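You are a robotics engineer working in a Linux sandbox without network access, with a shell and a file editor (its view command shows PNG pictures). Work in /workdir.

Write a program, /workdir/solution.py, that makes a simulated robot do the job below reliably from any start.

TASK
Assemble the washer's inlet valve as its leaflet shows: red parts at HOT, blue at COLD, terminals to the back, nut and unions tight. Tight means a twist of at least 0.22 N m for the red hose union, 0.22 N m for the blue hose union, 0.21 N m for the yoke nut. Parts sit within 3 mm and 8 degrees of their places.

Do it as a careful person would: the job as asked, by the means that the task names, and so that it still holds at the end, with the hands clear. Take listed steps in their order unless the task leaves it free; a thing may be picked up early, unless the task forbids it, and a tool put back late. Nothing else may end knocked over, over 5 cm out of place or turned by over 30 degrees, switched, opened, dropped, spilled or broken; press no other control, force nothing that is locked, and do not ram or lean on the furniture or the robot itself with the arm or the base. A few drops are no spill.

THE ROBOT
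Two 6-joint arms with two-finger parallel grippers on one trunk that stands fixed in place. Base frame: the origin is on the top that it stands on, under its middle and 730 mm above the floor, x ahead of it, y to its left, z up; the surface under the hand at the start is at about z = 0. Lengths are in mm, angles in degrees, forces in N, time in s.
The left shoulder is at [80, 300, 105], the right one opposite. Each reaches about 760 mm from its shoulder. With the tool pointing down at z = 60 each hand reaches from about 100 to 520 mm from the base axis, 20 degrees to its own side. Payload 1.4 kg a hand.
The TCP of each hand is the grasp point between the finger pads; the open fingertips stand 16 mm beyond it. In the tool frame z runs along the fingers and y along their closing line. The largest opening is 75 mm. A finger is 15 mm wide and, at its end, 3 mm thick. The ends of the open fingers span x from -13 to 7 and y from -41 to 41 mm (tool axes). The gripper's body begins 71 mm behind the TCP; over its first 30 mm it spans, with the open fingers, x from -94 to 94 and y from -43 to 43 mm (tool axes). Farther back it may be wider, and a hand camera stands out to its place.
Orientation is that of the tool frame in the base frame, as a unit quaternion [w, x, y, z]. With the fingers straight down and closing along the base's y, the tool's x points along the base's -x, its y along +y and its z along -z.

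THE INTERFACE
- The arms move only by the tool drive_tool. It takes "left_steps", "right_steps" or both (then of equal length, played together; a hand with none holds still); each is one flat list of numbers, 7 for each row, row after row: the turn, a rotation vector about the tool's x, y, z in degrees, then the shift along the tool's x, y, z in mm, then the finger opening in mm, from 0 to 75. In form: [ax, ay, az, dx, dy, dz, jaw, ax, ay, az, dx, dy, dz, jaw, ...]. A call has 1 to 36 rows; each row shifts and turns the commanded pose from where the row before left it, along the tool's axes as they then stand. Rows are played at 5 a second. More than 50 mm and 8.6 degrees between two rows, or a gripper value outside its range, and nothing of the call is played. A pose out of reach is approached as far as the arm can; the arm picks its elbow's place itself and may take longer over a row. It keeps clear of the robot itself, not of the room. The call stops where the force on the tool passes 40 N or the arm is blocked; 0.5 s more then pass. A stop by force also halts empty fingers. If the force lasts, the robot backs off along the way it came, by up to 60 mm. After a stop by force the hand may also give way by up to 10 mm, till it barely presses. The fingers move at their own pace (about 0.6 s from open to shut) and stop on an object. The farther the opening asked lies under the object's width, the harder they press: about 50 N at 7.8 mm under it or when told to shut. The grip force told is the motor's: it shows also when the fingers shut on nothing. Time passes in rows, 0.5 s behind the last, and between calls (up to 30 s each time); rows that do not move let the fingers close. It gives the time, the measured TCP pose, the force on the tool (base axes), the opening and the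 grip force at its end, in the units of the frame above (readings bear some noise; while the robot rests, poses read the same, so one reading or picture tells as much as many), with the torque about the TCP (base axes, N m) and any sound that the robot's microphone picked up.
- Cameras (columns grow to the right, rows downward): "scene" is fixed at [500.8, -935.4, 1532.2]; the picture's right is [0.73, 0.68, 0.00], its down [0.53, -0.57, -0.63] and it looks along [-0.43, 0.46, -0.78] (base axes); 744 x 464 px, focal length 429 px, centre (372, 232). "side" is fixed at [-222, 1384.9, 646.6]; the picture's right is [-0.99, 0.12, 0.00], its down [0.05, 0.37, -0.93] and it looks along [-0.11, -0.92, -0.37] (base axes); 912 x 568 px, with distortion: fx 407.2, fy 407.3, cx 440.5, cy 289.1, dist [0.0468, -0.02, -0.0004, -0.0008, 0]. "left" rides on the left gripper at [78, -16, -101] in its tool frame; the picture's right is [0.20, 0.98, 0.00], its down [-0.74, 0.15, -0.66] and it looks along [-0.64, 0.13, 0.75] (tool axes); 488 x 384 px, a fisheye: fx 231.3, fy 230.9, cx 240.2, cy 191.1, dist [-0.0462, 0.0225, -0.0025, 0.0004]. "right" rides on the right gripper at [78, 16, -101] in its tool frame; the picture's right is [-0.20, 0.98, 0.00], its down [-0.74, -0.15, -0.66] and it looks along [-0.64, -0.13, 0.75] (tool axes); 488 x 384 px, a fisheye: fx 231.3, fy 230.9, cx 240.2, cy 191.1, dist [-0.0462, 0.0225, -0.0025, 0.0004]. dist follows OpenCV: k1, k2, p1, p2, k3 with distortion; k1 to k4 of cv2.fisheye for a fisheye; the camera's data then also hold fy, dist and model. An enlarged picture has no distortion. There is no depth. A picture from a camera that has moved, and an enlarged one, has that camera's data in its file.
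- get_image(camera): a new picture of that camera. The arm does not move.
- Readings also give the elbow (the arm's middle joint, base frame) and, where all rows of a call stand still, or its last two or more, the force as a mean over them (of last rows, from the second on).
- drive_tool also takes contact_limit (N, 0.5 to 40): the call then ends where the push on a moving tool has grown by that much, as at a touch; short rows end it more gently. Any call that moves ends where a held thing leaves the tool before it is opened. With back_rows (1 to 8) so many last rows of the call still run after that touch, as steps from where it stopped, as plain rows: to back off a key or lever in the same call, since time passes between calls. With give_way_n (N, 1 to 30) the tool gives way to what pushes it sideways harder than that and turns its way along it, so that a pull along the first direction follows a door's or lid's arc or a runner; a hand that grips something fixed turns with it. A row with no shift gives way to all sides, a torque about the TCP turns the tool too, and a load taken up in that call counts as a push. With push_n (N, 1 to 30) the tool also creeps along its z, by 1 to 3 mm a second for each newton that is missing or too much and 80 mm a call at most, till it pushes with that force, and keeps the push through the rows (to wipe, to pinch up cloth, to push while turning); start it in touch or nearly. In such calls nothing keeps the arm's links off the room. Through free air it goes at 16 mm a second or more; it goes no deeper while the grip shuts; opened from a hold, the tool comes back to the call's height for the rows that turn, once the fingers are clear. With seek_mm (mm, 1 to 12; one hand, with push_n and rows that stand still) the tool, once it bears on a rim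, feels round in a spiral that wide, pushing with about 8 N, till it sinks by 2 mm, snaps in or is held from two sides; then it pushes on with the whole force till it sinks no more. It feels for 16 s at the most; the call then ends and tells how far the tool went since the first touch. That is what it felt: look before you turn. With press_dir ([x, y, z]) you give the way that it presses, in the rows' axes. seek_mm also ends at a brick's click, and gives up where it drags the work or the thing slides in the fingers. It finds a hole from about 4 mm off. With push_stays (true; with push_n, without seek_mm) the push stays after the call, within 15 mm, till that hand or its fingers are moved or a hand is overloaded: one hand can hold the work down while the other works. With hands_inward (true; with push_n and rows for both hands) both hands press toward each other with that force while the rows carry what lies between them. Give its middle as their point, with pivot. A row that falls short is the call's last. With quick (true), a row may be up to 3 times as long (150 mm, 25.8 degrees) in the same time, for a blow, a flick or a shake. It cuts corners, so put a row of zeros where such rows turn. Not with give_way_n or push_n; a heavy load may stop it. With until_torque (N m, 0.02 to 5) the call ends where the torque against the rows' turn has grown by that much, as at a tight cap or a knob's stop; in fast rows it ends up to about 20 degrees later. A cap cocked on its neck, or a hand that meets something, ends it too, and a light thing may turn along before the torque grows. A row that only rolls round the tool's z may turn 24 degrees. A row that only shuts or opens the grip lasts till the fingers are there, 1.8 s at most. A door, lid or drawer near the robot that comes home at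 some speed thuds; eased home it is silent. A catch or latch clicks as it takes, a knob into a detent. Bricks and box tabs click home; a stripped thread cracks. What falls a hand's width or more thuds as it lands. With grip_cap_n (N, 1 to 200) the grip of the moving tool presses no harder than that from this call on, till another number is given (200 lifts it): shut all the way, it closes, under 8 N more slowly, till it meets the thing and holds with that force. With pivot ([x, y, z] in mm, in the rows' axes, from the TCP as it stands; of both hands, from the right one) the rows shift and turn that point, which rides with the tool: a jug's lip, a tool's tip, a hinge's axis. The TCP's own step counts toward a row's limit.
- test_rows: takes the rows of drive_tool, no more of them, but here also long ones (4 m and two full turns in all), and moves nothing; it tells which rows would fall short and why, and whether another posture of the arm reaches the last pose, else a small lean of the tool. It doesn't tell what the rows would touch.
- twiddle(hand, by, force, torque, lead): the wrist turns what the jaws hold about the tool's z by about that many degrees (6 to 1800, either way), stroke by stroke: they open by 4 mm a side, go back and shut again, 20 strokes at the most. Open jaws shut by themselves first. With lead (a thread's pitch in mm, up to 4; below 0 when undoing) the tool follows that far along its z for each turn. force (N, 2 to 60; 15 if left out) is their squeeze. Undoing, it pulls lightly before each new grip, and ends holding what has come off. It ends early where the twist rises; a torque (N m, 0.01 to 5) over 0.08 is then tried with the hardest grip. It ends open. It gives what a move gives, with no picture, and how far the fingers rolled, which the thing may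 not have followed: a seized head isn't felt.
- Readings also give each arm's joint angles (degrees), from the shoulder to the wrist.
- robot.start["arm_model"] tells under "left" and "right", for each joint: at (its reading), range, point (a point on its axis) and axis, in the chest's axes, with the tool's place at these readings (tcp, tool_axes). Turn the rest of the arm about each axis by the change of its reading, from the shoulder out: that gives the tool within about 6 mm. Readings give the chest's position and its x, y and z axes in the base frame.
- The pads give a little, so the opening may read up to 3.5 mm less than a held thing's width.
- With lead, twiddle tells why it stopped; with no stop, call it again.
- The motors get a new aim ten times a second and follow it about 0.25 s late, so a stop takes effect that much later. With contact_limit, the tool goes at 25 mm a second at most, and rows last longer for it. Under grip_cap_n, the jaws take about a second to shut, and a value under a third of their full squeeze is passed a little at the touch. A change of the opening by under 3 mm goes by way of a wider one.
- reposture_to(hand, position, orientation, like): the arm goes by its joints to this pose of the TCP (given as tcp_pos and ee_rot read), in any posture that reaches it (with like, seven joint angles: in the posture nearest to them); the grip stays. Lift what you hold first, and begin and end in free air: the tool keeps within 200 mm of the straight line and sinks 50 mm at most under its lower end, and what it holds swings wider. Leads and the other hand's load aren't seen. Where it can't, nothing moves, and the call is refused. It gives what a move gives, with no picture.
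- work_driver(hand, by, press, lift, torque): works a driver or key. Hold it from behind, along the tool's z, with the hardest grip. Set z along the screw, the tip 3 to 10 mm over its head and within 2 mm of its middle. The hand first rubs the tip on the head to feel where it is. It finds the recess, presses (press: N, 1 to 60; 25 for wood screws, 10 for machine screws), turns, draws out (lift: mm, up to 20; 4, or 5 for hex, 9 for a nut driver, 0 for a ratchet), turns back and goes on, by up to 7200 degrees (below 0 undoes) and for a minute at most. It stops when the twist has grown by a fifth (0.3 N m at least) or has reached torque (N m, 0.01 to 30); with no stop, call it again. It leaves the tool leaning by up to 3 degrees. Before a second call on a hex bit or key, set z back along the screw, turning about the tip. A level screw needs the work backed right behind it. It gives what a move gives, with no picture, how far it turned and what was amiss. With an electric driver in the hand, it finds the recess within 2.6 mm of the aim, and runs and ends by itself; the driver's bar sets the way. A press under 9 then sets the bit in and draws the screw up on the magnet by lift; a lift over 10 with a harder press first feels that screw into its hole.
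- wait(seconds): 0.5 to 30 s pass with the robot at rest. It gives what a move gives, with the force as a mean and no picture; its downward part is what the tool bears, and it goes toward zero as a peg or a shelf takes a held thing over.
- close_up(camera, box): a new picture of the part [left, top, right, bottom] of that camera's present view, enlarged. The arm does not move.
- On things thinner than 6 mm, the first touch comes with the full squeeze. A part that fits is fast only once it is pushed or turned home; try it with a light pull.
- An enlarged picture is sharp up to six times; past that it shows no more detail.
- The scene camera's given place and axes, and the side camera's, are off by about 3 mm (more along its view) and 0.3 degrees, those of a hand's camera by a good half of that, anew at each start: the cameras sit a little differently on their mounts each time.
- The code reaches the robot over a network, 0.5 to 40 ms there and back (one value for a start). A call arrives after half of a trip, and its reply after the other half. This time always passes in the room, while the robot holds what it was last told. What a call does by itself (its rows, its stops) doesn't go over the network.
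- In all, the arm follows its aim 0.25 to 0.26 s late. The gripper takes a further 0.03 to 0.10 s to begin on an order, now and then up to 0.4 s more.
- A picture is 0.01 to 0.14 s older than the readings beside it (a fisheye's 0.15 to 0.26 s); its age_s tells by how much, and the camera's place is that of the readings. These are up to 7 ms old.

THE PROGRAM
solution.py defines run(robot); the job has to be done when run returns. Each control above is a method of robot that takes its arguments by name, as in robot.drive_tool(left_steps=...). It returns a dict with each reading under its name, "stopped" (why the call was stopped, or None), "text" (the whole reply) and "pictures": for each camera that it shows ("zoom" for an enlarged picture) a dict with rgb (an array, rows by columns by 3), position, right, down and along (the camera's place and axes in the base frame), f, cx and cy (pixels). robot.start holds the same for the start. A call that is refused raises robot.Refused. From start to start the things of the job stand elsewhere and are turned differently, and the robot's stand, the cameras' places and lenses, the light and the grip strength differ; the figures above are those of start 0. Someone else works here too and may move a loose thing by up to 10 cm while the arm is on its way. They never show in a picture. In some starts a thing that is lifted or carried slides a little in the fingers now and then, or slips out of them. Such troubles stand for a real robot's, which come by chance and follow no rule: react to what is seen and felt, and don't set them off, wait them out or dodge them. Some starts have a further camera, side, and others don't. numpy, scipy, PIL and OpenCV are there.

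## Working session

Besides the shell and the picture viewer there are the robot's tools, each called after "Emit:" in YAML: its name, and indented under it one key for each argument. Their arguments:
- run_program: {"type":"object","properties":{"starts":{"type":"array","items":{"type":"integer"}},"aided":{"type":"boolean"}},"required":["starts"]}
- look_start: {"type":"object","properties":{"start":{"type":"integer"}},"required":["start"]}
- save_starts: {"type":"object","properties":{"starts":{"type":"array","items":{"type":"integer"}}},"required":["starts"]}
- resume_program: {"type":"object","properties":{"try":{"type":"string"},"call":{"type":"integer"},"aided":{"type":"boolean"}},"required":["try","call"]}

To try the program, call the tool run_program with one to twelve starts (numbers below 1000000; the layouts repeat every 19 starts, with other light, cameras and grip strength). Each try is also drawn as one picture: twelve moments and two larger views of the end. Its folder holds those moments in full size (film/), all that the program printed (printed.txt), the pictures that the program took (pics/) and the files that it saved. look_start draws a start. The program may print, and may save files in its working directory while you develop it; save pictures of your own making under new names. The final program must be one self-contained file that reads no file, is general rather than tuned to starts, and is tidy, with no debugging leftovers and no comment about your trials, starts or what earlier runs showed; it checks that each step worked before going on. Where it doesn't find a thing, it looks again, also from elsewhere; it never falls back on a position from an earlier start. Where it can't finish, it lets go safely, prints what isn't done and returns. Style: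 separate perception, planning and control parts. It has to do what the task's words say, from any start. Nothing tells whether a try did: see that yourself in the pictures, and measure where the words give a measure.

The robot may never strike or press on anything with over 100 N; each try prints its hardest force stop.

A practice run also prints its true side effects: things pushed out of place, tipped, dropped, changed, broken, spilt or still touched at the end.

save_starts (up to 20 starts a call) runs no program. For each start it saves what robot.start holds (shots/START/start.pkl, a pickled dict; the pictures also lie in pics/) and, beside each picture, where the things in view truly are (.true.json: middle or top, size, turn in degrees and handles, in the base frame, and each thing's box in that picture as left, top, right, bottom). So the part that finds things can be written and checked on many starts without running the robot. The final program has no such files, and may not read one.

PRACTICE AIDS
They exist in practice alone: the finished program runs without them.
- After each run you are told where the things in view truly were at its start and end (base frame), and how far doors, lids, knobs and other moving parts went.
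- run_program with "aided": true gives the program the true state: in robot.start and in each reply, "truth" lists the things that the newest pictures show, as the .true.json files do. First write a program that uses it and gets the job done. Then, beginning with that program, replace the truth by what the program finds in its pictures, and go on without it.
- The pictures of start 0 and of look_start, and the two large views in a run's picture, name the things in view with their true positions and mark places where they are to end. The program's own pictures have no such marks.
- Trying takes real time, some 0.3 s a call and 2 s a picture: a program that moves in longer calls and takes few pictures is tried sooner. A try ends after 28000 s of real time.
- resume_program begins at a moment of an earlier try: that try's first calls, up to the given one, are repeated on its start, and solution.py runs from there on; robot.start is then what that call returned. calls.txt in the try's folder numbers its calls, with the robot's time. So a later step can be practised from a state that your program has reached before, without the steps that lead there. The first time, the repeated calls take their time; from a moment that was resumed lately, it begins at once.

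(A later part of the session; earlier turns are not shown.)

```bash
cd /workdir; ls; wc -l src/*.py dev/*.py; cat build.sh; cat src/a_geometry.py src/b_shapes.py
```

```text
build.sh
dev
old
pics
runs
shots
solution.py
src
start0
  121 src/a_geometry.py
  110 src/b_shapes.py
   74 src/c_robot_model.py
   19 src/d_catalogue.py
  167 src/e_pictures.py
   42 src/f_finding.py
   55 src/g_calibration.py
  103 src/h_planning.py
   96 src/j_arm.py
   32 dev/base0.py
   39 dev/bundle.py
   72 dev/eng.py
   27 dev/kin0.py
   27 dev/kin1.py
   25 dev/lib.py
   14 dev/mont.py
   66 dev/parts0.py
   36 dev/pm.py
   20 dev/t1.py
   32 dev/t2.py
   19 dev/t3.py
   33 dev/t4.py
   45 dev/t5.py
   40 dev/t6.py
   26 dev/t7.py
   59 dev/t8.py
   32 dev/tail_log.py
   10 dev/u1.py
   16 dev/u2.py
   40 dev/util0.py
   74 dev/x1.py
 1571 total
#!/bin/bash
cd /workdir; cat src/*.py "$@" > solution.py; python3 -c "compile(open('solution.py').read(),'s','exec')"; wc -l solution.py
from functools import lru_cache

import cv2
import numpy as np
from scipy.optimize import least_squares
from scipy.spatial.transform import Rotation

# =============================================================================
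# Geometry: poses are 4 x 4 matrices, singly or in stacks; units are mm and degrees
# =============================================================================

UP = np.array([0.0, 0.0, 1.0])
DOWN = np.diag([-1.0, 1.0, -1.0])


def norm(v):
    return np.linalg.norm(v, axis=-1)


def unit(v):
    v = np.asarray(v, float)
    return v / np.maximum(norm(v), 1e-12)[..., None]


def sin(degrees):
    return np.sin(np.radians(degrees))


def cos(degrees):
    return np.cos(np.radians(degrees))


def arctan(y, x):
    return np.degrees(np.arctan2(y, x))


def wrap(degrees, period=360.0):
    return (degrees + period / 2) % period - period / 2


def heading(v):
    return arctan(v[..., 1], v[..., 0])


def angle_between(a, b):
    return arctan(norm(np.cross(a, b)), np.sum(a * b, -1))


def rotation(vector):
    angle = norm(vector)[..., None, None]
    K = np.cross(np.eye(3), unit(vector)[..., None, :])
    return np.eye(3) + sin(angle) * K + (1 - cos(angle)) * K @ K


def rotation_vector(R):
    return Rotation.from_matrix(R.reshape(-1, 3, 3)).as_rotvec(degrees=True).reshape(R.shape[:-1])


def turn(axis, degrees):
    """The rotation about 'x', 'y' or 'z'."""
    return rotation(np.multiply.outer(degrees, np.eye(3)['xyz'.index(axis)]))


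def swing(a, b):
    """The smallest rotation that takes direction a to direction b."""
    return rotation(unit(np.cross(a, b) + [1e-9, 0, 0]) * angle_between(a, b)[..., None])


def pose(position=(0, 0, 0), R=np.eye(3)):
    T = np.zeros(np.broadcast_shapes(np.shape(position)[:-1], np.shape(R)[:-2]) + (4, 4))
    T[..., :3, :3], T[..., :3, 3], T[..., 3, 3] = R, position, 1
    return T


def spin(degrees):
    return pose(R=turn('z', degrees))


def rotate(R, vector):
    return (R[..., :3, :3] @ np.asarray(vector, float)[..., None])[..., 0]


def inverse(T):
    R = T[..., :3, :3].swapaxes(-1, -2)
    return pose(-rotate(R, T[..., :3, 3]), R)


def apply(T, points):
    """Points of the frame T in the outer frame; for a stack of poses, one set of points each."""
    shift = T[:3, 3] if T.ndim == 2 else T[..., None, :3, 3]
    return np.asarray(points, float) @ T[..., :3, :3].swapaxes(-1, -2) + shift


def shifted(T, shift):
    return pose(shift) @ T


def raised(T, height):
    return shifted(T, np.multiply.outer(height, UP))


def nudged(T, step):
    """T after a step (shift, rotation vector) along the outer axes, turned about its own origin."""
    return pose(T[..., :3, 3] + step[..., :3], rotation(step[..., 3:]) @ T[..., :3, :3])


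def difference(A, B):
    """The step for nudged() that takes B to A."""
    turned = A[..., :3, :3] @ B[..., :3, :3].swapaxes(-1, -2)
    return np.concatenate([A[..., :3, 3] - B[..., :3, 3], rotation_vector(turned)], -1)


def upright(T):
    """T with its z axis set to the vertical."""
    return pose(T[..., :3, 3], swing(T[..., :3, 2], UP) @ T[..., :3, :3])


def tilt(T):
    return angle_between(T[..., :3, 2], UP)


# =============================================================================
# Models: solids, and the edges that they show from an eye
# =============================================================================

class Solid:
    """A closed mesh through rings of points, each counter-clockwise, going up on its outside."""

    def __init__(self, rings, paint=None):
        self.rings, self.paint = np.asarray(rings, float), paint
        count, n = self.rings.shape[:2]
        i, j, ends = np.arange(n), (np.arange(n) + 1) % n, np.full(n, count * n)
        faces = [(ends, j, i), (ends + 1, ends - n + i, ends - n + j)]
        for k in range(0, (count - 1) * n, n):
            faces += [(k + i, k + j, k + n + j), (k + i, k + n + j, k + n + i)]
        faces = np.hstack(faces).T
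        self.vertices = np.vstack([self.rings.reshape(-1, 3), self.rings[[0, -1]].mean(1)])
        self.corners = a, b, c = self.vertices[faces.T]
        self.normals = np.cross(b - a, c - a)
        self.middle = (self.vertices.min(0) + self.vertices.max(0)) / 2
        self.radius = norm(self.vertices - self.middle).max()
        sides = np.sort(np.stack([faces, np.roll(faces, 1, 1)], -1).reshape(-1, 2))
        order = np.lexsort(sides.T)
        self.edges, self.edge_faces = sides[order[::2]], (order // 3).reshape(-1, 2)

    def facing(self, eye):
        return np.sum(self.normals * (eye - self.corners[0]), 1) > 0

    def silhouette(self, eye):
        front = self.facing(eye)[self.edge_faces]
        return self.vertices[self.edges[front[:, 0] != front[:, 1]]]

    def hides(self, eye, points, slack):
        hidden = np.zeros(len(points), bool)
        rays, length = unit(points - eye), norm(points - eye)
        near = np.flatnonzero(np.sum((self.middle - eye) ** 2) - (rays @ (self.middle - eye)) ** 2 < self.radius ** 2)
        if len(near):
            front = self.facing(eye)
            a, b, c = self.corners[:, front] - eye
            i, j = np.nonzero((rays[near] @ np.cross([b, c, a], [a, b, c]).swapaxes(1, 2) > 0).all(0))
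            normals = self.normals[front][j]
            depth = np.sum(a[j] * normals, 1) / np.sum(rays[near[i]] * normals, 1)
            hidden[near[i[depth < length[near[i]] - slack]]] = True
        return hidden

    def surface(self, spacing):
        """Points spread evenly over the surface, and their normals."""
        area = np.cumsum(norm(self.normals)) / 2
        index = np.arange(int(area[-1] / spacing ** 2) + 1) + 0.5
        face = np.searchsorted(area, index / len(index) * area[-1])
        u, v = np.sqrt(index * 0.7549 % 1)[:, None], (index * 0.5698 % 1)[:, None]
        a, b, c = self.corners[:, face]
        return a + u * (b - a) + u * v * (c - b), unit(self.normals[face])


def circle(radius, z, x=0.0, y=0.0, lobes=0.0):
    a = np.arange(0, 360, 10)
    radius = 1.0025 * radius + lobes * cos(6 * a)
    return np.column_stack([x + radius * cos(a), y + radius * sin(a), np.full(len(a), float(z))])


def rounded(half_x, half_y, corner, z, x=0.0, y=0.0):
    points = [(sx * (half_x - corner) + corner * cos(a), sy * (half_y - corner) + corner * sin(a), 0.0)
              for k, (sx, sy) in enumerate([(1, 1), (-1, 1), (-1, -1), (1, -1)])
              for a in 90 * k + np.linspace(0, 90, 6 if corner else 1)]
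    return np.array(points) + [x, y, z]


def lathe(profile, paint=None, x=0.0, y=0.0):
    return Solid([circle(r, z, x, y) for r, z in profile], paint)


def box(xs, ys, zs, paint=None, corner=0.0):
    return Solid([rounded(np.ptp(xs) / 2, np.ptp(ys) / 2, corner, z, np.mean(xs), np.mean(ys)) for z in zs], paint)


def rod(start, end, radius):
    T = pose(start, swing(UP, end - start))
    return Solid([apply(T, circle(radius, z)[::4]) for z in (-radius, norm(end - start) + radius)])


class Shape:
    """Solids, and closed lines on them that show as edges wherever they can be seen."""

    def __init__(self, solids, lines=()):
        self.solids = solids
        self.lines = [np.stack([line, np.roll(line, -1, 0)], 1) for line in lines]
        self.vertices = np.vstack([solid.vertices for solid in solids])
        self.middle = (self.vertices.min(0) + self.vertices.max(0)) / 2
        self.radius = norm(self.vertices - self.middle).max()

    def hides(self, eye, points, slack=0.8):
        return np.any([solid.hides(eye, points, slack) for solid in self.solids], 0)

    def edges(self, eye, spacing):
        """Points on the edges seen from the eye, their tangents, and the length each stands for."""
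        segments = np.concatenate([solid.silhouette(eye) for solid in self.solids] + self.lines)
        _, first = np.unique(np.round(segments.sum(1) @ [1.0, 0.713, 0.377], 3), return_index=True)
        start, span = segments[first, 0], segments[first, 1] - segments[first, 0]
        length = norm(span)
        count = np.maximum(np.round(length / spacing), 1).astype(int)
        owner = np.repeat(np.arange(len(start)), count)
        share = (np.arange(len(owner)) - np.repeat(np.cumsum(count) - count, count) + 0.5) / count[owner]
        points = start[owner] + share[:, None] * span[owner]
        seen = ~self.hides(eye, points) & (length[owner] > 1e-3)
        return points[seen], unit(span[owner][seen]), (length / count)[owner][seen]

    def cloud(self, spacing):
        return np.vstack([solid.surface(spacing)[0] for solid in self.solids])
```

```bash
cd /workdir; cat src/c_robot_model.py src/d_catalogue.py src/e_pictures.py
```

```text
# =============================================================================
# Models: the robot
# =============================================================================

SIDES = {'left': 1, 'right': -1}
SHOULDER_OUT, SHOULDER_Z, ELBOW_ZERO = 20.0, 105.0, 13.75
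LINKS = np.array([264.0, 252.25, 74.0])
WRIST_TO_TCP = np.array([44.0, 0.0, 166.3])
JOINT_LIMITS = np.array([[-148, 148], [-88, 118], [28, 175], [-88, 88], [-88, 88], [-118, 118]])
WIDE_OPEN = 75.0

# Cross-sections of a finger in the tool frame: z, its span in x, its span beyond half the opening.
FINGER = [(-48.0, (-70.8, 7.2), (3.0, 22.6)), (-38.4, (-53.3, 7.2), (2.5, 18.6)),
          (-11.4, (-28.5, 7.0), (0.66, 7.5)), (15.6, (-5.2, 6.8), (-0.06, 2.83))]
PALM = Shape([box((-76, -14), (-58, 58), (-72, -48)), box((-94, -2), (-46, 46), (-200, -68))])


def arm_base(side):
    return np.array([60.0, 300.0 * side, 0.0])


def link_slopes(q):
    return np.cumsum(q[..., 1:4], -1) - [0, ELBOW_ZERO, 0]


def joint_points(side, q):
    """The shoulder, the elbow, the end of the forearm and the middle of the wrist."""
    slopes = link_slopes(q)
    links = np.stack([LINKS * sin(slopes), 0 * slopes, LINKS * cos(slopes)], -1)
    points = np.cumsum(np.insert(links, 0, [SHOULDER_OUT, 0, SHOULDER_Z], -2), -2)
    return apply(pose(arm_base(side), turn('z', q[..., 0])), points)


def forward(side, q):
    R = turn('z', q[..., 0]) @ turn('y', link_slopes(q)[..., 2]) @ turn('x', q[..., 4]) @ turn('z', q[..., 5])
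    return pose(joint_points(side, q)[..., 3, :] + R @ WRIST_TO_TCP, R)


def joints(side, T):
    """The joint angles for a tool pose; out of reach, the elbow comes out past its limit."""
    wrist = T[..., :3, 3] - rotate(T, WRIST_TO_TCP) - arm_base(side)
    swivel = heading(wrist)
    R = turn('z', -swivel) @ T[..., :3, :3]
    slope = arctan(R[..., 0, 2], R[..., 2, 2]) % 360
    out = norm(wrist[..., :2]) - SHOULDER_OUT - LINKS[2] * sin(slope)
    up = wrist[..., 2] - SHOULDER_Z - LINKS[2] * cos(slope)
    upper, fore = LINKS[:2]
    bend = np.degrees(np.arccos(np.clip((out ** 2 + up ** 2 - upper ** 2 - fore ** 2) / (2 * upper * fore), -1, 1)))
    shoulder = arctan(out, up) - arctan(fore * sin(bend), upper + fore * cos(bend))
    return np.stack([swivel, shoulder, bend + ELBOW_ZERO, slope - shoulder - bend - ELBOW_ZERO,
                     arctan(-R[..., 1, 2], norm(R[..., 1, :2])), arctan(R[..., 1, 0], R[..., 1, 1])], -1)


def joint_room(q):
    """How far the joints are from the nearest limit."""
    return np.minimum(q - JOINT_LIMITS[:, 0], JOINT_LIMITS[:, 1] - q).min(-1)


def weight_torques(q):
    """Roughly what the arm's own weight puts on each joint, in N m."""
    slopes = link_slopes(q)
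    levers = LINKS * sin(slopes) / 1000
    wrist = 10 * (levers[..., 2] + 0.056 * sin(slopes[..., 2]) * cos(q[..., 4]))
    elbow = wrist + 18 * levers[..., 1]
    sideways = 0.56 * cos(slopes[..., 2]) * -sin(q[..., 4])
    return np.stack([0 * wrist, elbow + 28 * levers[..., 0], elbow, wrist, sideways, 0 * wrist], -1)


def fingers(opening, margin=0.0):
    return Shape([Solid([rounded(np.ptp(xs) / 2 + margin, np.ptp(ys) / 2 + margin, 0, z + margin,
                                 np.mean(xs), side * (opening / 2 + np.mean(ys))) for z, xs, ys in FINGER])
                  for side in (1, -1)])


# =============================================================================
# Models: the valve and its parts
# =============================================================================

# The valve's frame lies in the middle of its top face: x to the back, y towards HOT.
VALVE_TOP, BOARD_TOP = 47.0, 12.0
SOCKET_X, SOCKET_Y, INLET_X, INLET_Y = 30.0, 40.0, -30.0, 45.0
VALVE = Shape(
    [box((-56, 56), (-77.9, 77.9), (-25.4, 0.1), corner=9.9), box((-74.2, 74.2), (-114.4, 114.4), (-27.45, -26.85)),
     lathe([(6.85, 0), (6.85, 37.6), (2.9, 37.6), (2.9, 60.7)], x=SOCKET_X)]
    + [lathe([(12.37, 0.87), (12.37, 10.4), (13.19, 11.4), (13.19, 21.55), (12.07, 22.66)], x=INLET_X, y=y)
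       for y in (INLET_Y, -INLET_Y)],
    [line for side in (1, -1) for line in (circle(13.73, 0, SOCKET_X, side * SOCKET_Y),
                                           circle(18, 0.87, INLET_X, side * INLET_Y),
                                           circle(9.65, 22.66, INLET_X, side * INLET_Y))])
BOARD = Shape([box((-215, 137), (-430, 430), (-VALVE_TOP, BOARD_TOP - VALVE_TOP))])
LEAFLET = Shape([box((137, 300), (-200, 200), (-VALVE_TOP, 200))])


# =============================================================================
# Perception: views, and fitting a shape to the edges in them
# =============================================================================

class Lens:
    """Projects between a camera's own frame and its pixels."""

    def __init__(self, data):
        self.f = np.array([data['f'], data.get('fy', data['f'])])
        self.fisheye = data.get('model') == 'fisheye'
        self.centre = np.array([data['cx'], data['cy']]) - (0.5 if self.fisheye else 0.2)
        self.k = np.asarray(data['dist'], float) if self.fisheye else None
        self.size = np.shape(data['rgb'])[1::-1]

    def _bent(self, theta):
        return theta * np.polyval(np.r_[self.k[::-1], 1.0], theta ** 2)

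    def project(self, points):
        xy, z = points[..., :2], points[..., 2:]
        if not self.fisheye:
            return self.centre + self.f * xy / np.maximum(z, 1e-3)
        return self.centre + self.f * unit(xy) * self._bent(np.arctan2(norm(xy)[..., None], z))

    def rays(self, pixels):
        xy = (np.asarray(pixels, float) - self.centre) / self.f
        if not self.fisheye:
            return unit(np.concatenate([xy, np.ones_like(xy[..., :1])], -1))
        theta = r = norm(xy)[..., None]
        for _ in range(8):
            theta = theta + r - self._bent(theta)
        return np.concatenate([unit(xy) * np.sin(theta), np.cos(theta)], -1)


def lab_colours(rgb):
    return cv2.cvtColor(rgb.astype(np.float32) / 255, cv2.COLOR_RGB2Lab)


def colour_gradients(lab, blur):
    """The x and y gradients of lightness and of the two colour channels."""
    smooth = np.dstack([cv2.GaussianBlur(lab[..., 0], (0, 0), blur),
                        cv2.GaussianBlur(lab[..., 1:], (0, 0), max(blur, 1.2))])
    return [cv2.Sobel(smooth, cv2.CV_32F, dx, 1 - dx, scale=0.125) for dx in (1, 0)]


def saturating(strength, half):
    return strength ** 2 / (strength ** 2 + half ** 2)


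class View:
    """A picture, where its camera stood, and the (shape, pose) pairs that may block its sight."""

    def __init__(self, data, camera, blockers):
        self.rgb, self.lens = np.asarray(data['rgb']), Lens(data)
        self.camera, self.blockers = camera, blockers
        rows, columns = np.indices(self.rgb.shape[:2])
        lit = np.hypot(columns - self.lens.centre[0], rows - self.lens.centre[1]) < 236
        self.valid = cv2.erode(np.uint8(lit | (not self.lens.fisheye)), np.ones((5, 5)), borderValue=0)
        self._gradients = {}

    @property
    def eye(self):
        return self.camera[:3, 3]

    def project(self, points):
        return self.lens.project(apply(inverse(self.camera), points))

    def rays(self, pixels):
        return rotate(self.camera, self.lens.rays(pixels))

    def on_level(self, pixels, z):
        rays = self.rays(pixels)
        return self.eye + rays * (z - self.eye[2]) / np.minimum(rays[..., 2:], -1e-3)

    def scale(self, point):
        """Pixels per mm at a point."""
        return self.lens.f[0] / norm(point - self.eye)

    def shows(self, points):
        pixels = np.clip(np.round(self.project(points)), 0, np.array(self.valid.shape[::-1]) - 1).astype(int)
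        seen = (self.valid[pixels[:, 1], pixels[:, 0]] > 0) & ((points - self.eye) @ self.camera[:3, 2] > 10)
        for shape, T in self.blockers:
            back = inverse(T)
            seen[seen] = ~shape.hides(apply(back, self.eye), apply(back, points[seen]))
        return seen

    def outline(self, shape, T, spacing):
        """The visible edges of a shape: points, their pixels, normals there, and lengths in pixels."""
        points, tangents, lengths = shape.edges(apply(inverse(T), self.eye), spacing)
        points, tangents = apply(T, points), rotate(T, tangents)
        seen = self.shows(points)
        pixels = self.project(points[seen])
        along = (self.project(points[seen] + 0.01 * tangents[seen]) - pixels) / 0.01
        return points[seen], pixels, unit(along) @ [[0, 1], [-1, 0]], norm(along) * lengths[seen]

    def edges_across(self, pixels, normals, reach):
        """Along each normal: where edges lie, and how clear each is, from 0 to 1."""
        blur = 0.7 if reach < 5 else 1.2
        if blur not in self._gradients:
            self._gradients[blur] = colour_gradients(lab_colours(self.rgb), blur)
        step = np.clip(reach / 10, 0.25, 1.0)
        offsets = np.arange(-2 * reach, 2 * reach + step, step)
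        x, y = np.float32(pixels.T[..., None] + offsets * normals.T[..., None])
        gx, gy = (cv2.remap(g, x, y, cv2.INTER_CUBIC) for g in self._gradients[blur])
        nx, ny = np.float32(normals.T[..., None, None])
        across = norm(gx * nx + gy * ny) * cv2.remap(self.valid, x, y, cv2.INTER_NEAREST)
        strength = np.maximum(across - norm(gy * nx - gx * ny), 0)[:, 1:-1]
        before, here, after = across[:, :-2], across[:, 1:-1], across[:, 2:]
        peak = (here > before) & (here >= after)
        places = offsets[1:-1] + peak * step * (before - after) / np.minimum(2 * (before + after - 2 * here), -1e-6)
        return places, peak * saturating(strength, 2.0)


class EdgeSearch:
    """The edges of one view that lie near a shape's outline, and how a step of the shape moves that."""

    def __init__(self, view, shape, T, reach):
        scale = view.scale(apply(T, shape.middle))
        self.reach = np.clip(reach * scale, 2.0, 24.0)
        self.points, pixels, normals, lengths = view.outline(shape, T, max(8 / scale, shape.radius / 40))
        self.weights = np.minimum(lengths / 8, 1)
        moved = view.project(self.points[:, None] + 0.01 * np.eye(3)) - pixels[:, None]
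        slopes = np.sum(moved * normals[:, None], 2) / 0.01
        self.jacobian = np.c_[slopes, np.radians(np.cross(self.points - T[:3, 3], slopes))]
        if len(pixels):
            self.places, self.clarity = view.edges_across(pixels, normals, self.reach)

    def pull(self, step, narrowing):
        """Where the edges draw each outline point after a step, how firmly, and how well it lies on one."""
        spread = max(self.reach * narrowing, 0.6)
        shares = self.clarity * np.exp(-0.5 * ((self.places - (self.jacobian @ step)[:, None]) / spread) ** 2)
        total = shares.sum(1)
        firmness = self.weights * total / (total + 0.15) / spread ** 2
        return (shares * self.places).sum(1) / (total + 1e-9), firmness, shares.max(1)


class Fit:
    """The pose at which a shape best lies on the edges in some views.

    doubt is the covariance of the guess; reaches tell how far edges are sought, pass by pass.
    score is the share of the outline that lies on edges; information is the inverse covariance.
    """

    def __init__(self, shape, guess, views, doubt, reaches=(2.0, 1.0, 0.5, 0.3), start=None):
        self.pose, self.score = guess if start is None else start, 0.0
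        self.information = prior = np.linalg.inv(doubt)
        for reach in reaches:
            searches = [EdgeSearch(view, shape, self.pose, reach) for view in views]
            searches = [search for search in searches if search.weights.sum() > 3]
            if not searches:
                self.score = 0.0
                return
            J, step = np.vstack([search.jacobian for search in searches]), np.zeros(6)
            held_back = prior @ difference(guess, self.pose)
            for narrowing in np.geomspace(1, 0.25, 7):
                targets, firmness, matches = np.hstack([search.pull(step, narrowing) for search in searches])
                self.information = (J.T * firmness) @ J + prior
                step = np.linalg.solve(self.information, (J.T * firmness) @ targets + held_back)
            self.pose = nudged(self.pose, step)
            self.score = np.average(matches, weights=np.hstack([search.weights for search in searches]))


def doubt(shift, angle, axes=np.eye(3)):
    """The covariance of a pose from its standard deviations along and about some axes."""
    basis = np.kron(np.eye(2), axes[:3, :3])
    return basis @ np.diag(np.r_[np.broadcast_to(shift, 3), np.broadcast_to(angle, 3)] ** 2.0) @ basis.T
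```

```bash
cd /workdir; cat src/f_finding.py src/g_calibration.py src/h_planning.py src/j_arm.py
```

```text
# =============================================================================
# Perception: finding things
# =============================================================================

def camera_mount(picture, read_tool, opening):
    """The camera's pose in the tool frame, set right by where it sees the fingers."""
    axes = Rotation.from_matrix(np.column_stack([picture[key] for key in ('right', 'down', 'along')])).as_matrix()
    told = inverse(read_tool) @ pose(picture['position'], axes)
    fit = Fit(fingers(opening), np.eye(4), [View(picture, told, [])], doubt(3, 0.1), (2.5, 1.5, 1, 0.7))
    return inverse(fit.pose) @ told if fit.score > 0.3 else told


def blobs(mask, least):
    count, _, stats, middles = cv2.connectedComponentsWithStats(np.uint8(mask))
    return middles[1:][stats[1:, cv2.CC_STAT_AREA] >= least]


def best_fit(shape, guess, views, covariance, reaches, tries, enough):
    """The best of several fits that start at different places within the doubt."""
    best, scatter = None, np.random.default_rng(0).multivariate_normal(np.zeros(6), covariance, tries)
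    for number, step in enumerate(scatter):
        fit = Fit(shape, guess, views, covariance * 4, reaches, nudged(guess, step * (number > 0)))
        best = fit if best is None or fit.score > best.score else best
        if best.score > enough:
            break
    return best


def find_valve(view):
    """Fits the valve wherever a red and a blue patch lie as far apart as the rings of its inlets."""
    r, g, b = np.moveaxis(cv2.GaussianBlur(view.rgb, (0, 0), 0.8) + 1.0, 2, 0)
    reds = view.on_level(blobs((r > 2.0 * g) & (r > 45), 15), VALVE_TOP)
    blues = view.on_level(blobs((b > 1.7 * r) & (b > 45), 15), VALVE_TOP)
    best = None
    for red in reds:
        for blue in blues[np.abs(norm(blues - red) - 2 * INLET_Y) < 25]:
            guess = pose((red + blue) / 2, turn('z', heading(red - blue) - 90)) @ pose([-INLET_X, 0, 0])
            fit = best_fit(VALVE, guess, [view], doubt((8, 8, 6), 3), (10, 6, 3, 1.5, 1), 20, 0.6)
            best = fit if best is None or fit.score > best.score else best
    return best if best is not None and best.score > 0.5 else None


# =============================================================================
# Perception: where the arms truly are, learnt from their sightings of the valve
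# =============================================================================

class Calibration:
    """Each arm's errors are joint offsets, joint flex under its weight, and an offset of the tool."""

    USUAL = np.r_[np.zeros(6), 0, 0, 0, 0.6, 0.6, 0, np.zeros(6)]
    SPREAD = np.r_[1, 1, 1.5, 2.5, 2.5, 2, 0.01, 0.1, 0.15, 0.5, 0.5, 0.01, 0.7, 0.7, 0.7, 0.3, 0.3, 0.3]

    def __init__(self):
        self.errors = {side: self.USUAL for side in SIDES.values()}
        self.valve, self.sightings = None, []

    def tool(self, side, q, errors=None):
        """The tool's true pose at these joint readings."""
        errors = self.errors[side] if errors is None else errors
        return forward(side, q + errors[:6] + errors[6:12] * weight_torques(q)) @ nudged(np.eye(4), errors[12:])

    def readings(self, side, tool):
        """The joint readings at which the tool truly has this pose."""
        errors = self.errors[side]
        q = joints(side, tool @ inverse(nudged(np.eye(4), errors[12:]))) - errors[:6]
        return q - errors[6:12] * weight_torques(q - errors[6:12] * weight_torques(q))

    def learn(self, side, q, fit):
        """Takes in a fit of the valve that was made with the present errors at these joint readings."""
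        covariance = 2 * np.linalg.inv(fit.information) + doubt(0.35, 0.12)
        weight = np.linalg.cholesky(np.linalg.inv(covariance)).T
        self.sightings.append((side, q, inverse(self.tool(side, q)) @ fit.pose, weight))
        sides, qs, seen, weights = map(np.array, zip(*self.sightings))
        valve = fit.pose if self.valve is None else self.valve

        def unpacked(x):
            return pose(x[:3], turn('z', x[3])), dict(zip(SIDES.values(), x[4:].reshape(2, -1)))

        def residuals(x):
            valve, errors = unpacked(x)
            out = [[(x[2] - VALVE_TOP) / VALVE_TOP_DOUBT, x[3] / 20]]
            for side in errors:
                mine = sides == side
                out.append((errors[side] - self.USUAL) / self.SPREAD)
                if mine.any():
                    off = difference(self.tool(side, qs[mine], errors[side]) @ seen[mine], valve)
                    off = (weights[mine] @ off[..., None])[..., 0]
                    out.append((off / (1 + (norm(off)[:, None] / 5) ** 2) ** 0.25).ravel())
            return np.concatenate(out)

        guess = np.concatenate([valve[:3, 3], [heading(valve[:3, 0])], *self.errors.values()])
        self.valve, self.errors = unpacked(least_squares(residuals, guess, method='lm', ftol=1e-4).x)


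VALVE_TOP_DOUBT = 2.0


# =============================================================================
# Planning: free space
# =============================================================================

class Relief:
    """The height of the highest thing over each square mm of the table, widened step by step."""

    ORIGIN, SIZE = np.array([-150, -750]), np.array([1000, 1500])
    MARGINS = (0, 1, 2, 3, 5, 8, 12, 18)

    def __init__(self, things):
        heights = np.zeros(self.SIZE, np.uint8)
        slices = [apply(T, np.vstack(pair)) for shape, T in things for solid in shape.solids
                  for pair in zip(solid.rings, solid.rings[1:])]
        for points in sorted(slices, key=lambda points: points[:, 2].max()):
            outline = cv2.convexHull(np.int32(np.round((points[:, :2] - self.ORIGIN)[:, ::-1] * 16)))
            cv2.fillConvexPoly(heights, outline, int(np.clip(np.round(points[:, 2].max()), 0, 255)), shift=4)
        self.levels = {}
        for margin in range(self.MARGINS[-1] + 1):
            if margin in self.MARGINS:
                self.levels[margin] = heights
            heights = cv2.dilate(heights, cv2.getStructuringElement((cv2.MORPH_RECT, cv2.MORPH_CROSS)[margin % 2], (3, 3)))

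    def cells(self, points):
        cells = np.clip(np.round(points[..., :2] - self.ORIGIN), 0, self.SIZE - 1).astype(int)
        return cells[..., 0], cells[..., 1]

    def clearance(self, poses, cloud, headroom=np.inf):
        """The widest margin that a cloud keeps at each pose, or -1; downwards, headroom is enough."""
        points = apply(poses, cloud)
        (x, y), z = self.cells(points), points[..., 2]
        result, owner = np.full(len(poses), -1.0), np.indices(z.shape)[0]
        for margin in self.MARGINS[::-1]:
            tight = z < self.levels[margin][x, y] + min(margin, headroom)
            x, y, z, owner = x[tight], y[tight], z[tight], owner[tight]
            result[(result < 0) & (np.bincount(owner, minlength=len(poses)) == 0)] = margin
        return result


@lru_cache(maxsize=None)
def hand_clouds(side, opening):
    """Points on the fingers, and on the rest of the hand with its camera."""
    tips = fingers(opening)
    near, far = tips.cloud(2.5), tips.cloud(6)
    camera = Shape([box((56, 100), (-22 - 16 * side, 22 - 16 * side), (-125, -79)), box((0, 70), (-20, 20), (-150, -105))])
    return (np.vstack([tips.vertices, near[near[:, 2] > 2], far]),
            np.vstack([PALM.vertices, PALM.cloud(12), camera.vertices, camera.cloud(10)]))


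def hand_clearance(relief, side, tools, opening, headroom=np.inf):
    tips, body = hand_clouds(side, round(opening))
    return np.minimum(relief.clearance(tools, tips, headroom), 1.5 * relief.clearance(tools, body) - 4)


def between(a, b, count):
    return a + np.linspace(0, 1, count + 1)[1:, None] * (b - a)


def plan_route(arm, goal, relief, load=None):
    """Joint readings to pass through on the way to a goal, kept low but clear of everything; or None."""
    best, least = None, np.inf
    ends = np.array([arm.q, goal])
    tools = arm.tool_at(ends)
    for height in (0, 80, 105, 130, 160, 190, 230, 280):
        lifts = np.maximum(height - tools[:, 2, 3], 0)
        above = np.clip(arm.readings_for(raised(tools, lifts)), JOINT_LIMITS[:, 0] + 2, JOINT_LIMITS[:, 1] - 2)
        stops = [ends[0], *above[lifts > 3], ends[1]]
        path = arm.tool_at(np.vstack([between(a, b, int(np.abs(b - a).max() / 1.5) + 3) for a, b in zip(stops, stops[1:])]))
        room = hand_clearance(relief, arm.side, path, arm.jaw)
        if load is not None:
            room = np.minimum(room, relief.clearance(path, load))
        steps = norm(np.diff(path[:, :3, 3], axis=0))
        cost = steps @ (1 + np.maximum(18 - room[1:], 0) ** 2 / 10)
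        if room.min() >= 1 and cost < least:
            best, least = stops[1:], cost
    return best


def hand_axes(yaw, lean, cant=0.0):
    """The tool pointing down, leant towards a heading and canted about that heading."""
    return turn('z', yaw) @ turn('y', -np.asarray(lean)) @ turn('x', cant) @ DOWN


def grid(*ranges):
    return [values.ravel() for values in np.meshgrid(*ranges)]


def lookouts(arm, point, distances, rolls, leans, cants=(0,)):
    """Tool poses whose camera has a point in the free part of its picture."""
    distance, roll, lean, cant = grid(distances, rolls, leans, cants)
    R = hand_axes(heading(point - arm_base(arm.side)) + roll, lean, cant)
    sight = arm.mount[:3, 3] + np.outer(distance, unit([-0.45, 0.1 * arm.side, 0.9]))
    return pose(point - rotate(R, sight), R)


def usable(arm, tools, relief, margin=12):
    """Which tool poses are within reach and clear of everything."""
    good = joint_room(arm.readings_for(tools)) > 3
    if good.any():
        good[good] = hand_clearance(relief, arm.side, tools[good], arm.jaw) >= margin
    return good


# =============================================================================
# Control: one arm with its gripper and camera
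# =============================================================================

class Trouble(Exception):
    """A step did not come off."""


class Arm:
    def __init__(self, robot, name, calibration):
        self.robot, self.name, self.side, self.calibration = robot, name, SIDES[name], calibration
        self.reading, self.jaw = robot.start, WIDE_OPEN
        picture = robot.start['pictures'][name]
        self.lens = Lens(picture)
        self.mount = camera_mount(picture, self.read_pose, self.opening)

    def read(self, what):
        return np.asarray(self.reading[f'{self.name}_{what}'], float)

    @property
    def read_pose(self):
        return pose(self.read('tcp_pos'), Rotation.from_quat(np.roll(self.read('ee_rot'), -1)).as_matrix())

    @property
    def q(self):
        return joints(self.side, self.read_pose)

    @property
    def tool(self):
        return self.tool_at(self.q)

    @property
    def opening(self):
        return float(self.read('gripper_width'))

    def tool_at(self, q):
        return self.calibration.tool(self.side, q)

    def readings_for(self, tool):
        return self.calibration.readings(self.side, tool)

    def hand(self):
        return [(fingers(self.opening, margin=0.5), self.tool), (PALM, self.tool)]

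    def picture(self):
        return View(self.robot.get_image(camera=self.name)['pictures'][self.name], self.tool @ self.mount, self.hand())

    def close_up(self, point, width):
        """An enlarged view that spans about this many mm around a point."""
        camera = self.tool @ self.mount
        local = apply(inverse(camera), point)
        half = np.clip(self.lens.f[0] * np.arctan(width / 2 / norm(local)), 41, 150)
        middle = np.clip(self.lens.project(local), half, np.array(self.lens.size) - half)
        reply = self.robot.close_up(camera=self.name, box=[int(v) for v in (*(middle - half), *(middle + half))])
        return View(reply['pictures']['zoom'], camera, self.hand())

    def play(self, path, **options):
        """Plays one row for each set of joint readings in the path. Tells what stopped it, if anything."""
        poses = forward(self.side, np.vstack([self.q, path]))
        steps = inverse(poses[:-1]) @ poses[1:]
        rows = np.c_[rotation_vector(steps[:, :3, :3]), steps[:, :3, 3], np.full(len(steps), self.jaw)].round(4)
        for first in range(0, len(rows), 36):
            steps = {f'{self.name}_steps': rows[first:first + 36].ravel().tolist()}
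            self.reading = self.robot.drive_tool(**steps, **options)
            if self.reading['stopped']:
                return self.reading['stopped']
        return None

    def rows_along(self, way, stride):
        """Joint readings along way(shares), no farther apart than the stride and a row's turn allow."""
        poses = forward(self.side, way(np.linspace(0, 1, 17)))
        steps = difference(poses[1:], poses[:-1])
        count = int(16 * max(norm(steps[:, :3]).max() / stride, norm(steps[:, 3:]).max() / 8)) + 1
        return way(np.linspace(0, 1, count + 1)[1:])

    def travel(self, stops, stride=45):
        path, here = [], self.q
        for stop in stops:
            path += [*self.rows_along(lambda shares: here + np.outer(shares, stop - here), stride), stop]
            here = stop
        return self.play(path)

    def line(self, goal, stride=20, rest=1, **options):
        """Moves the tool straight to a pose."""
        start = self.tool
        step = difference(goal, start)
        path = self.rows_along(lambda shares: self.readings_for(nudged(start, np.outer(shares, step))), stride)
        if joint_room(path).min() < min(joint_room(self.q), 0) - 0.5:
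            raise Trouble('a move is out of reach')
        return self.play([*path] + [path[-1]] * rest, **options)

    def set_jaw(self, opening, rows=1, **options):
        self.jaw = opening
        return self.play([self.q] * rows, **options)
```

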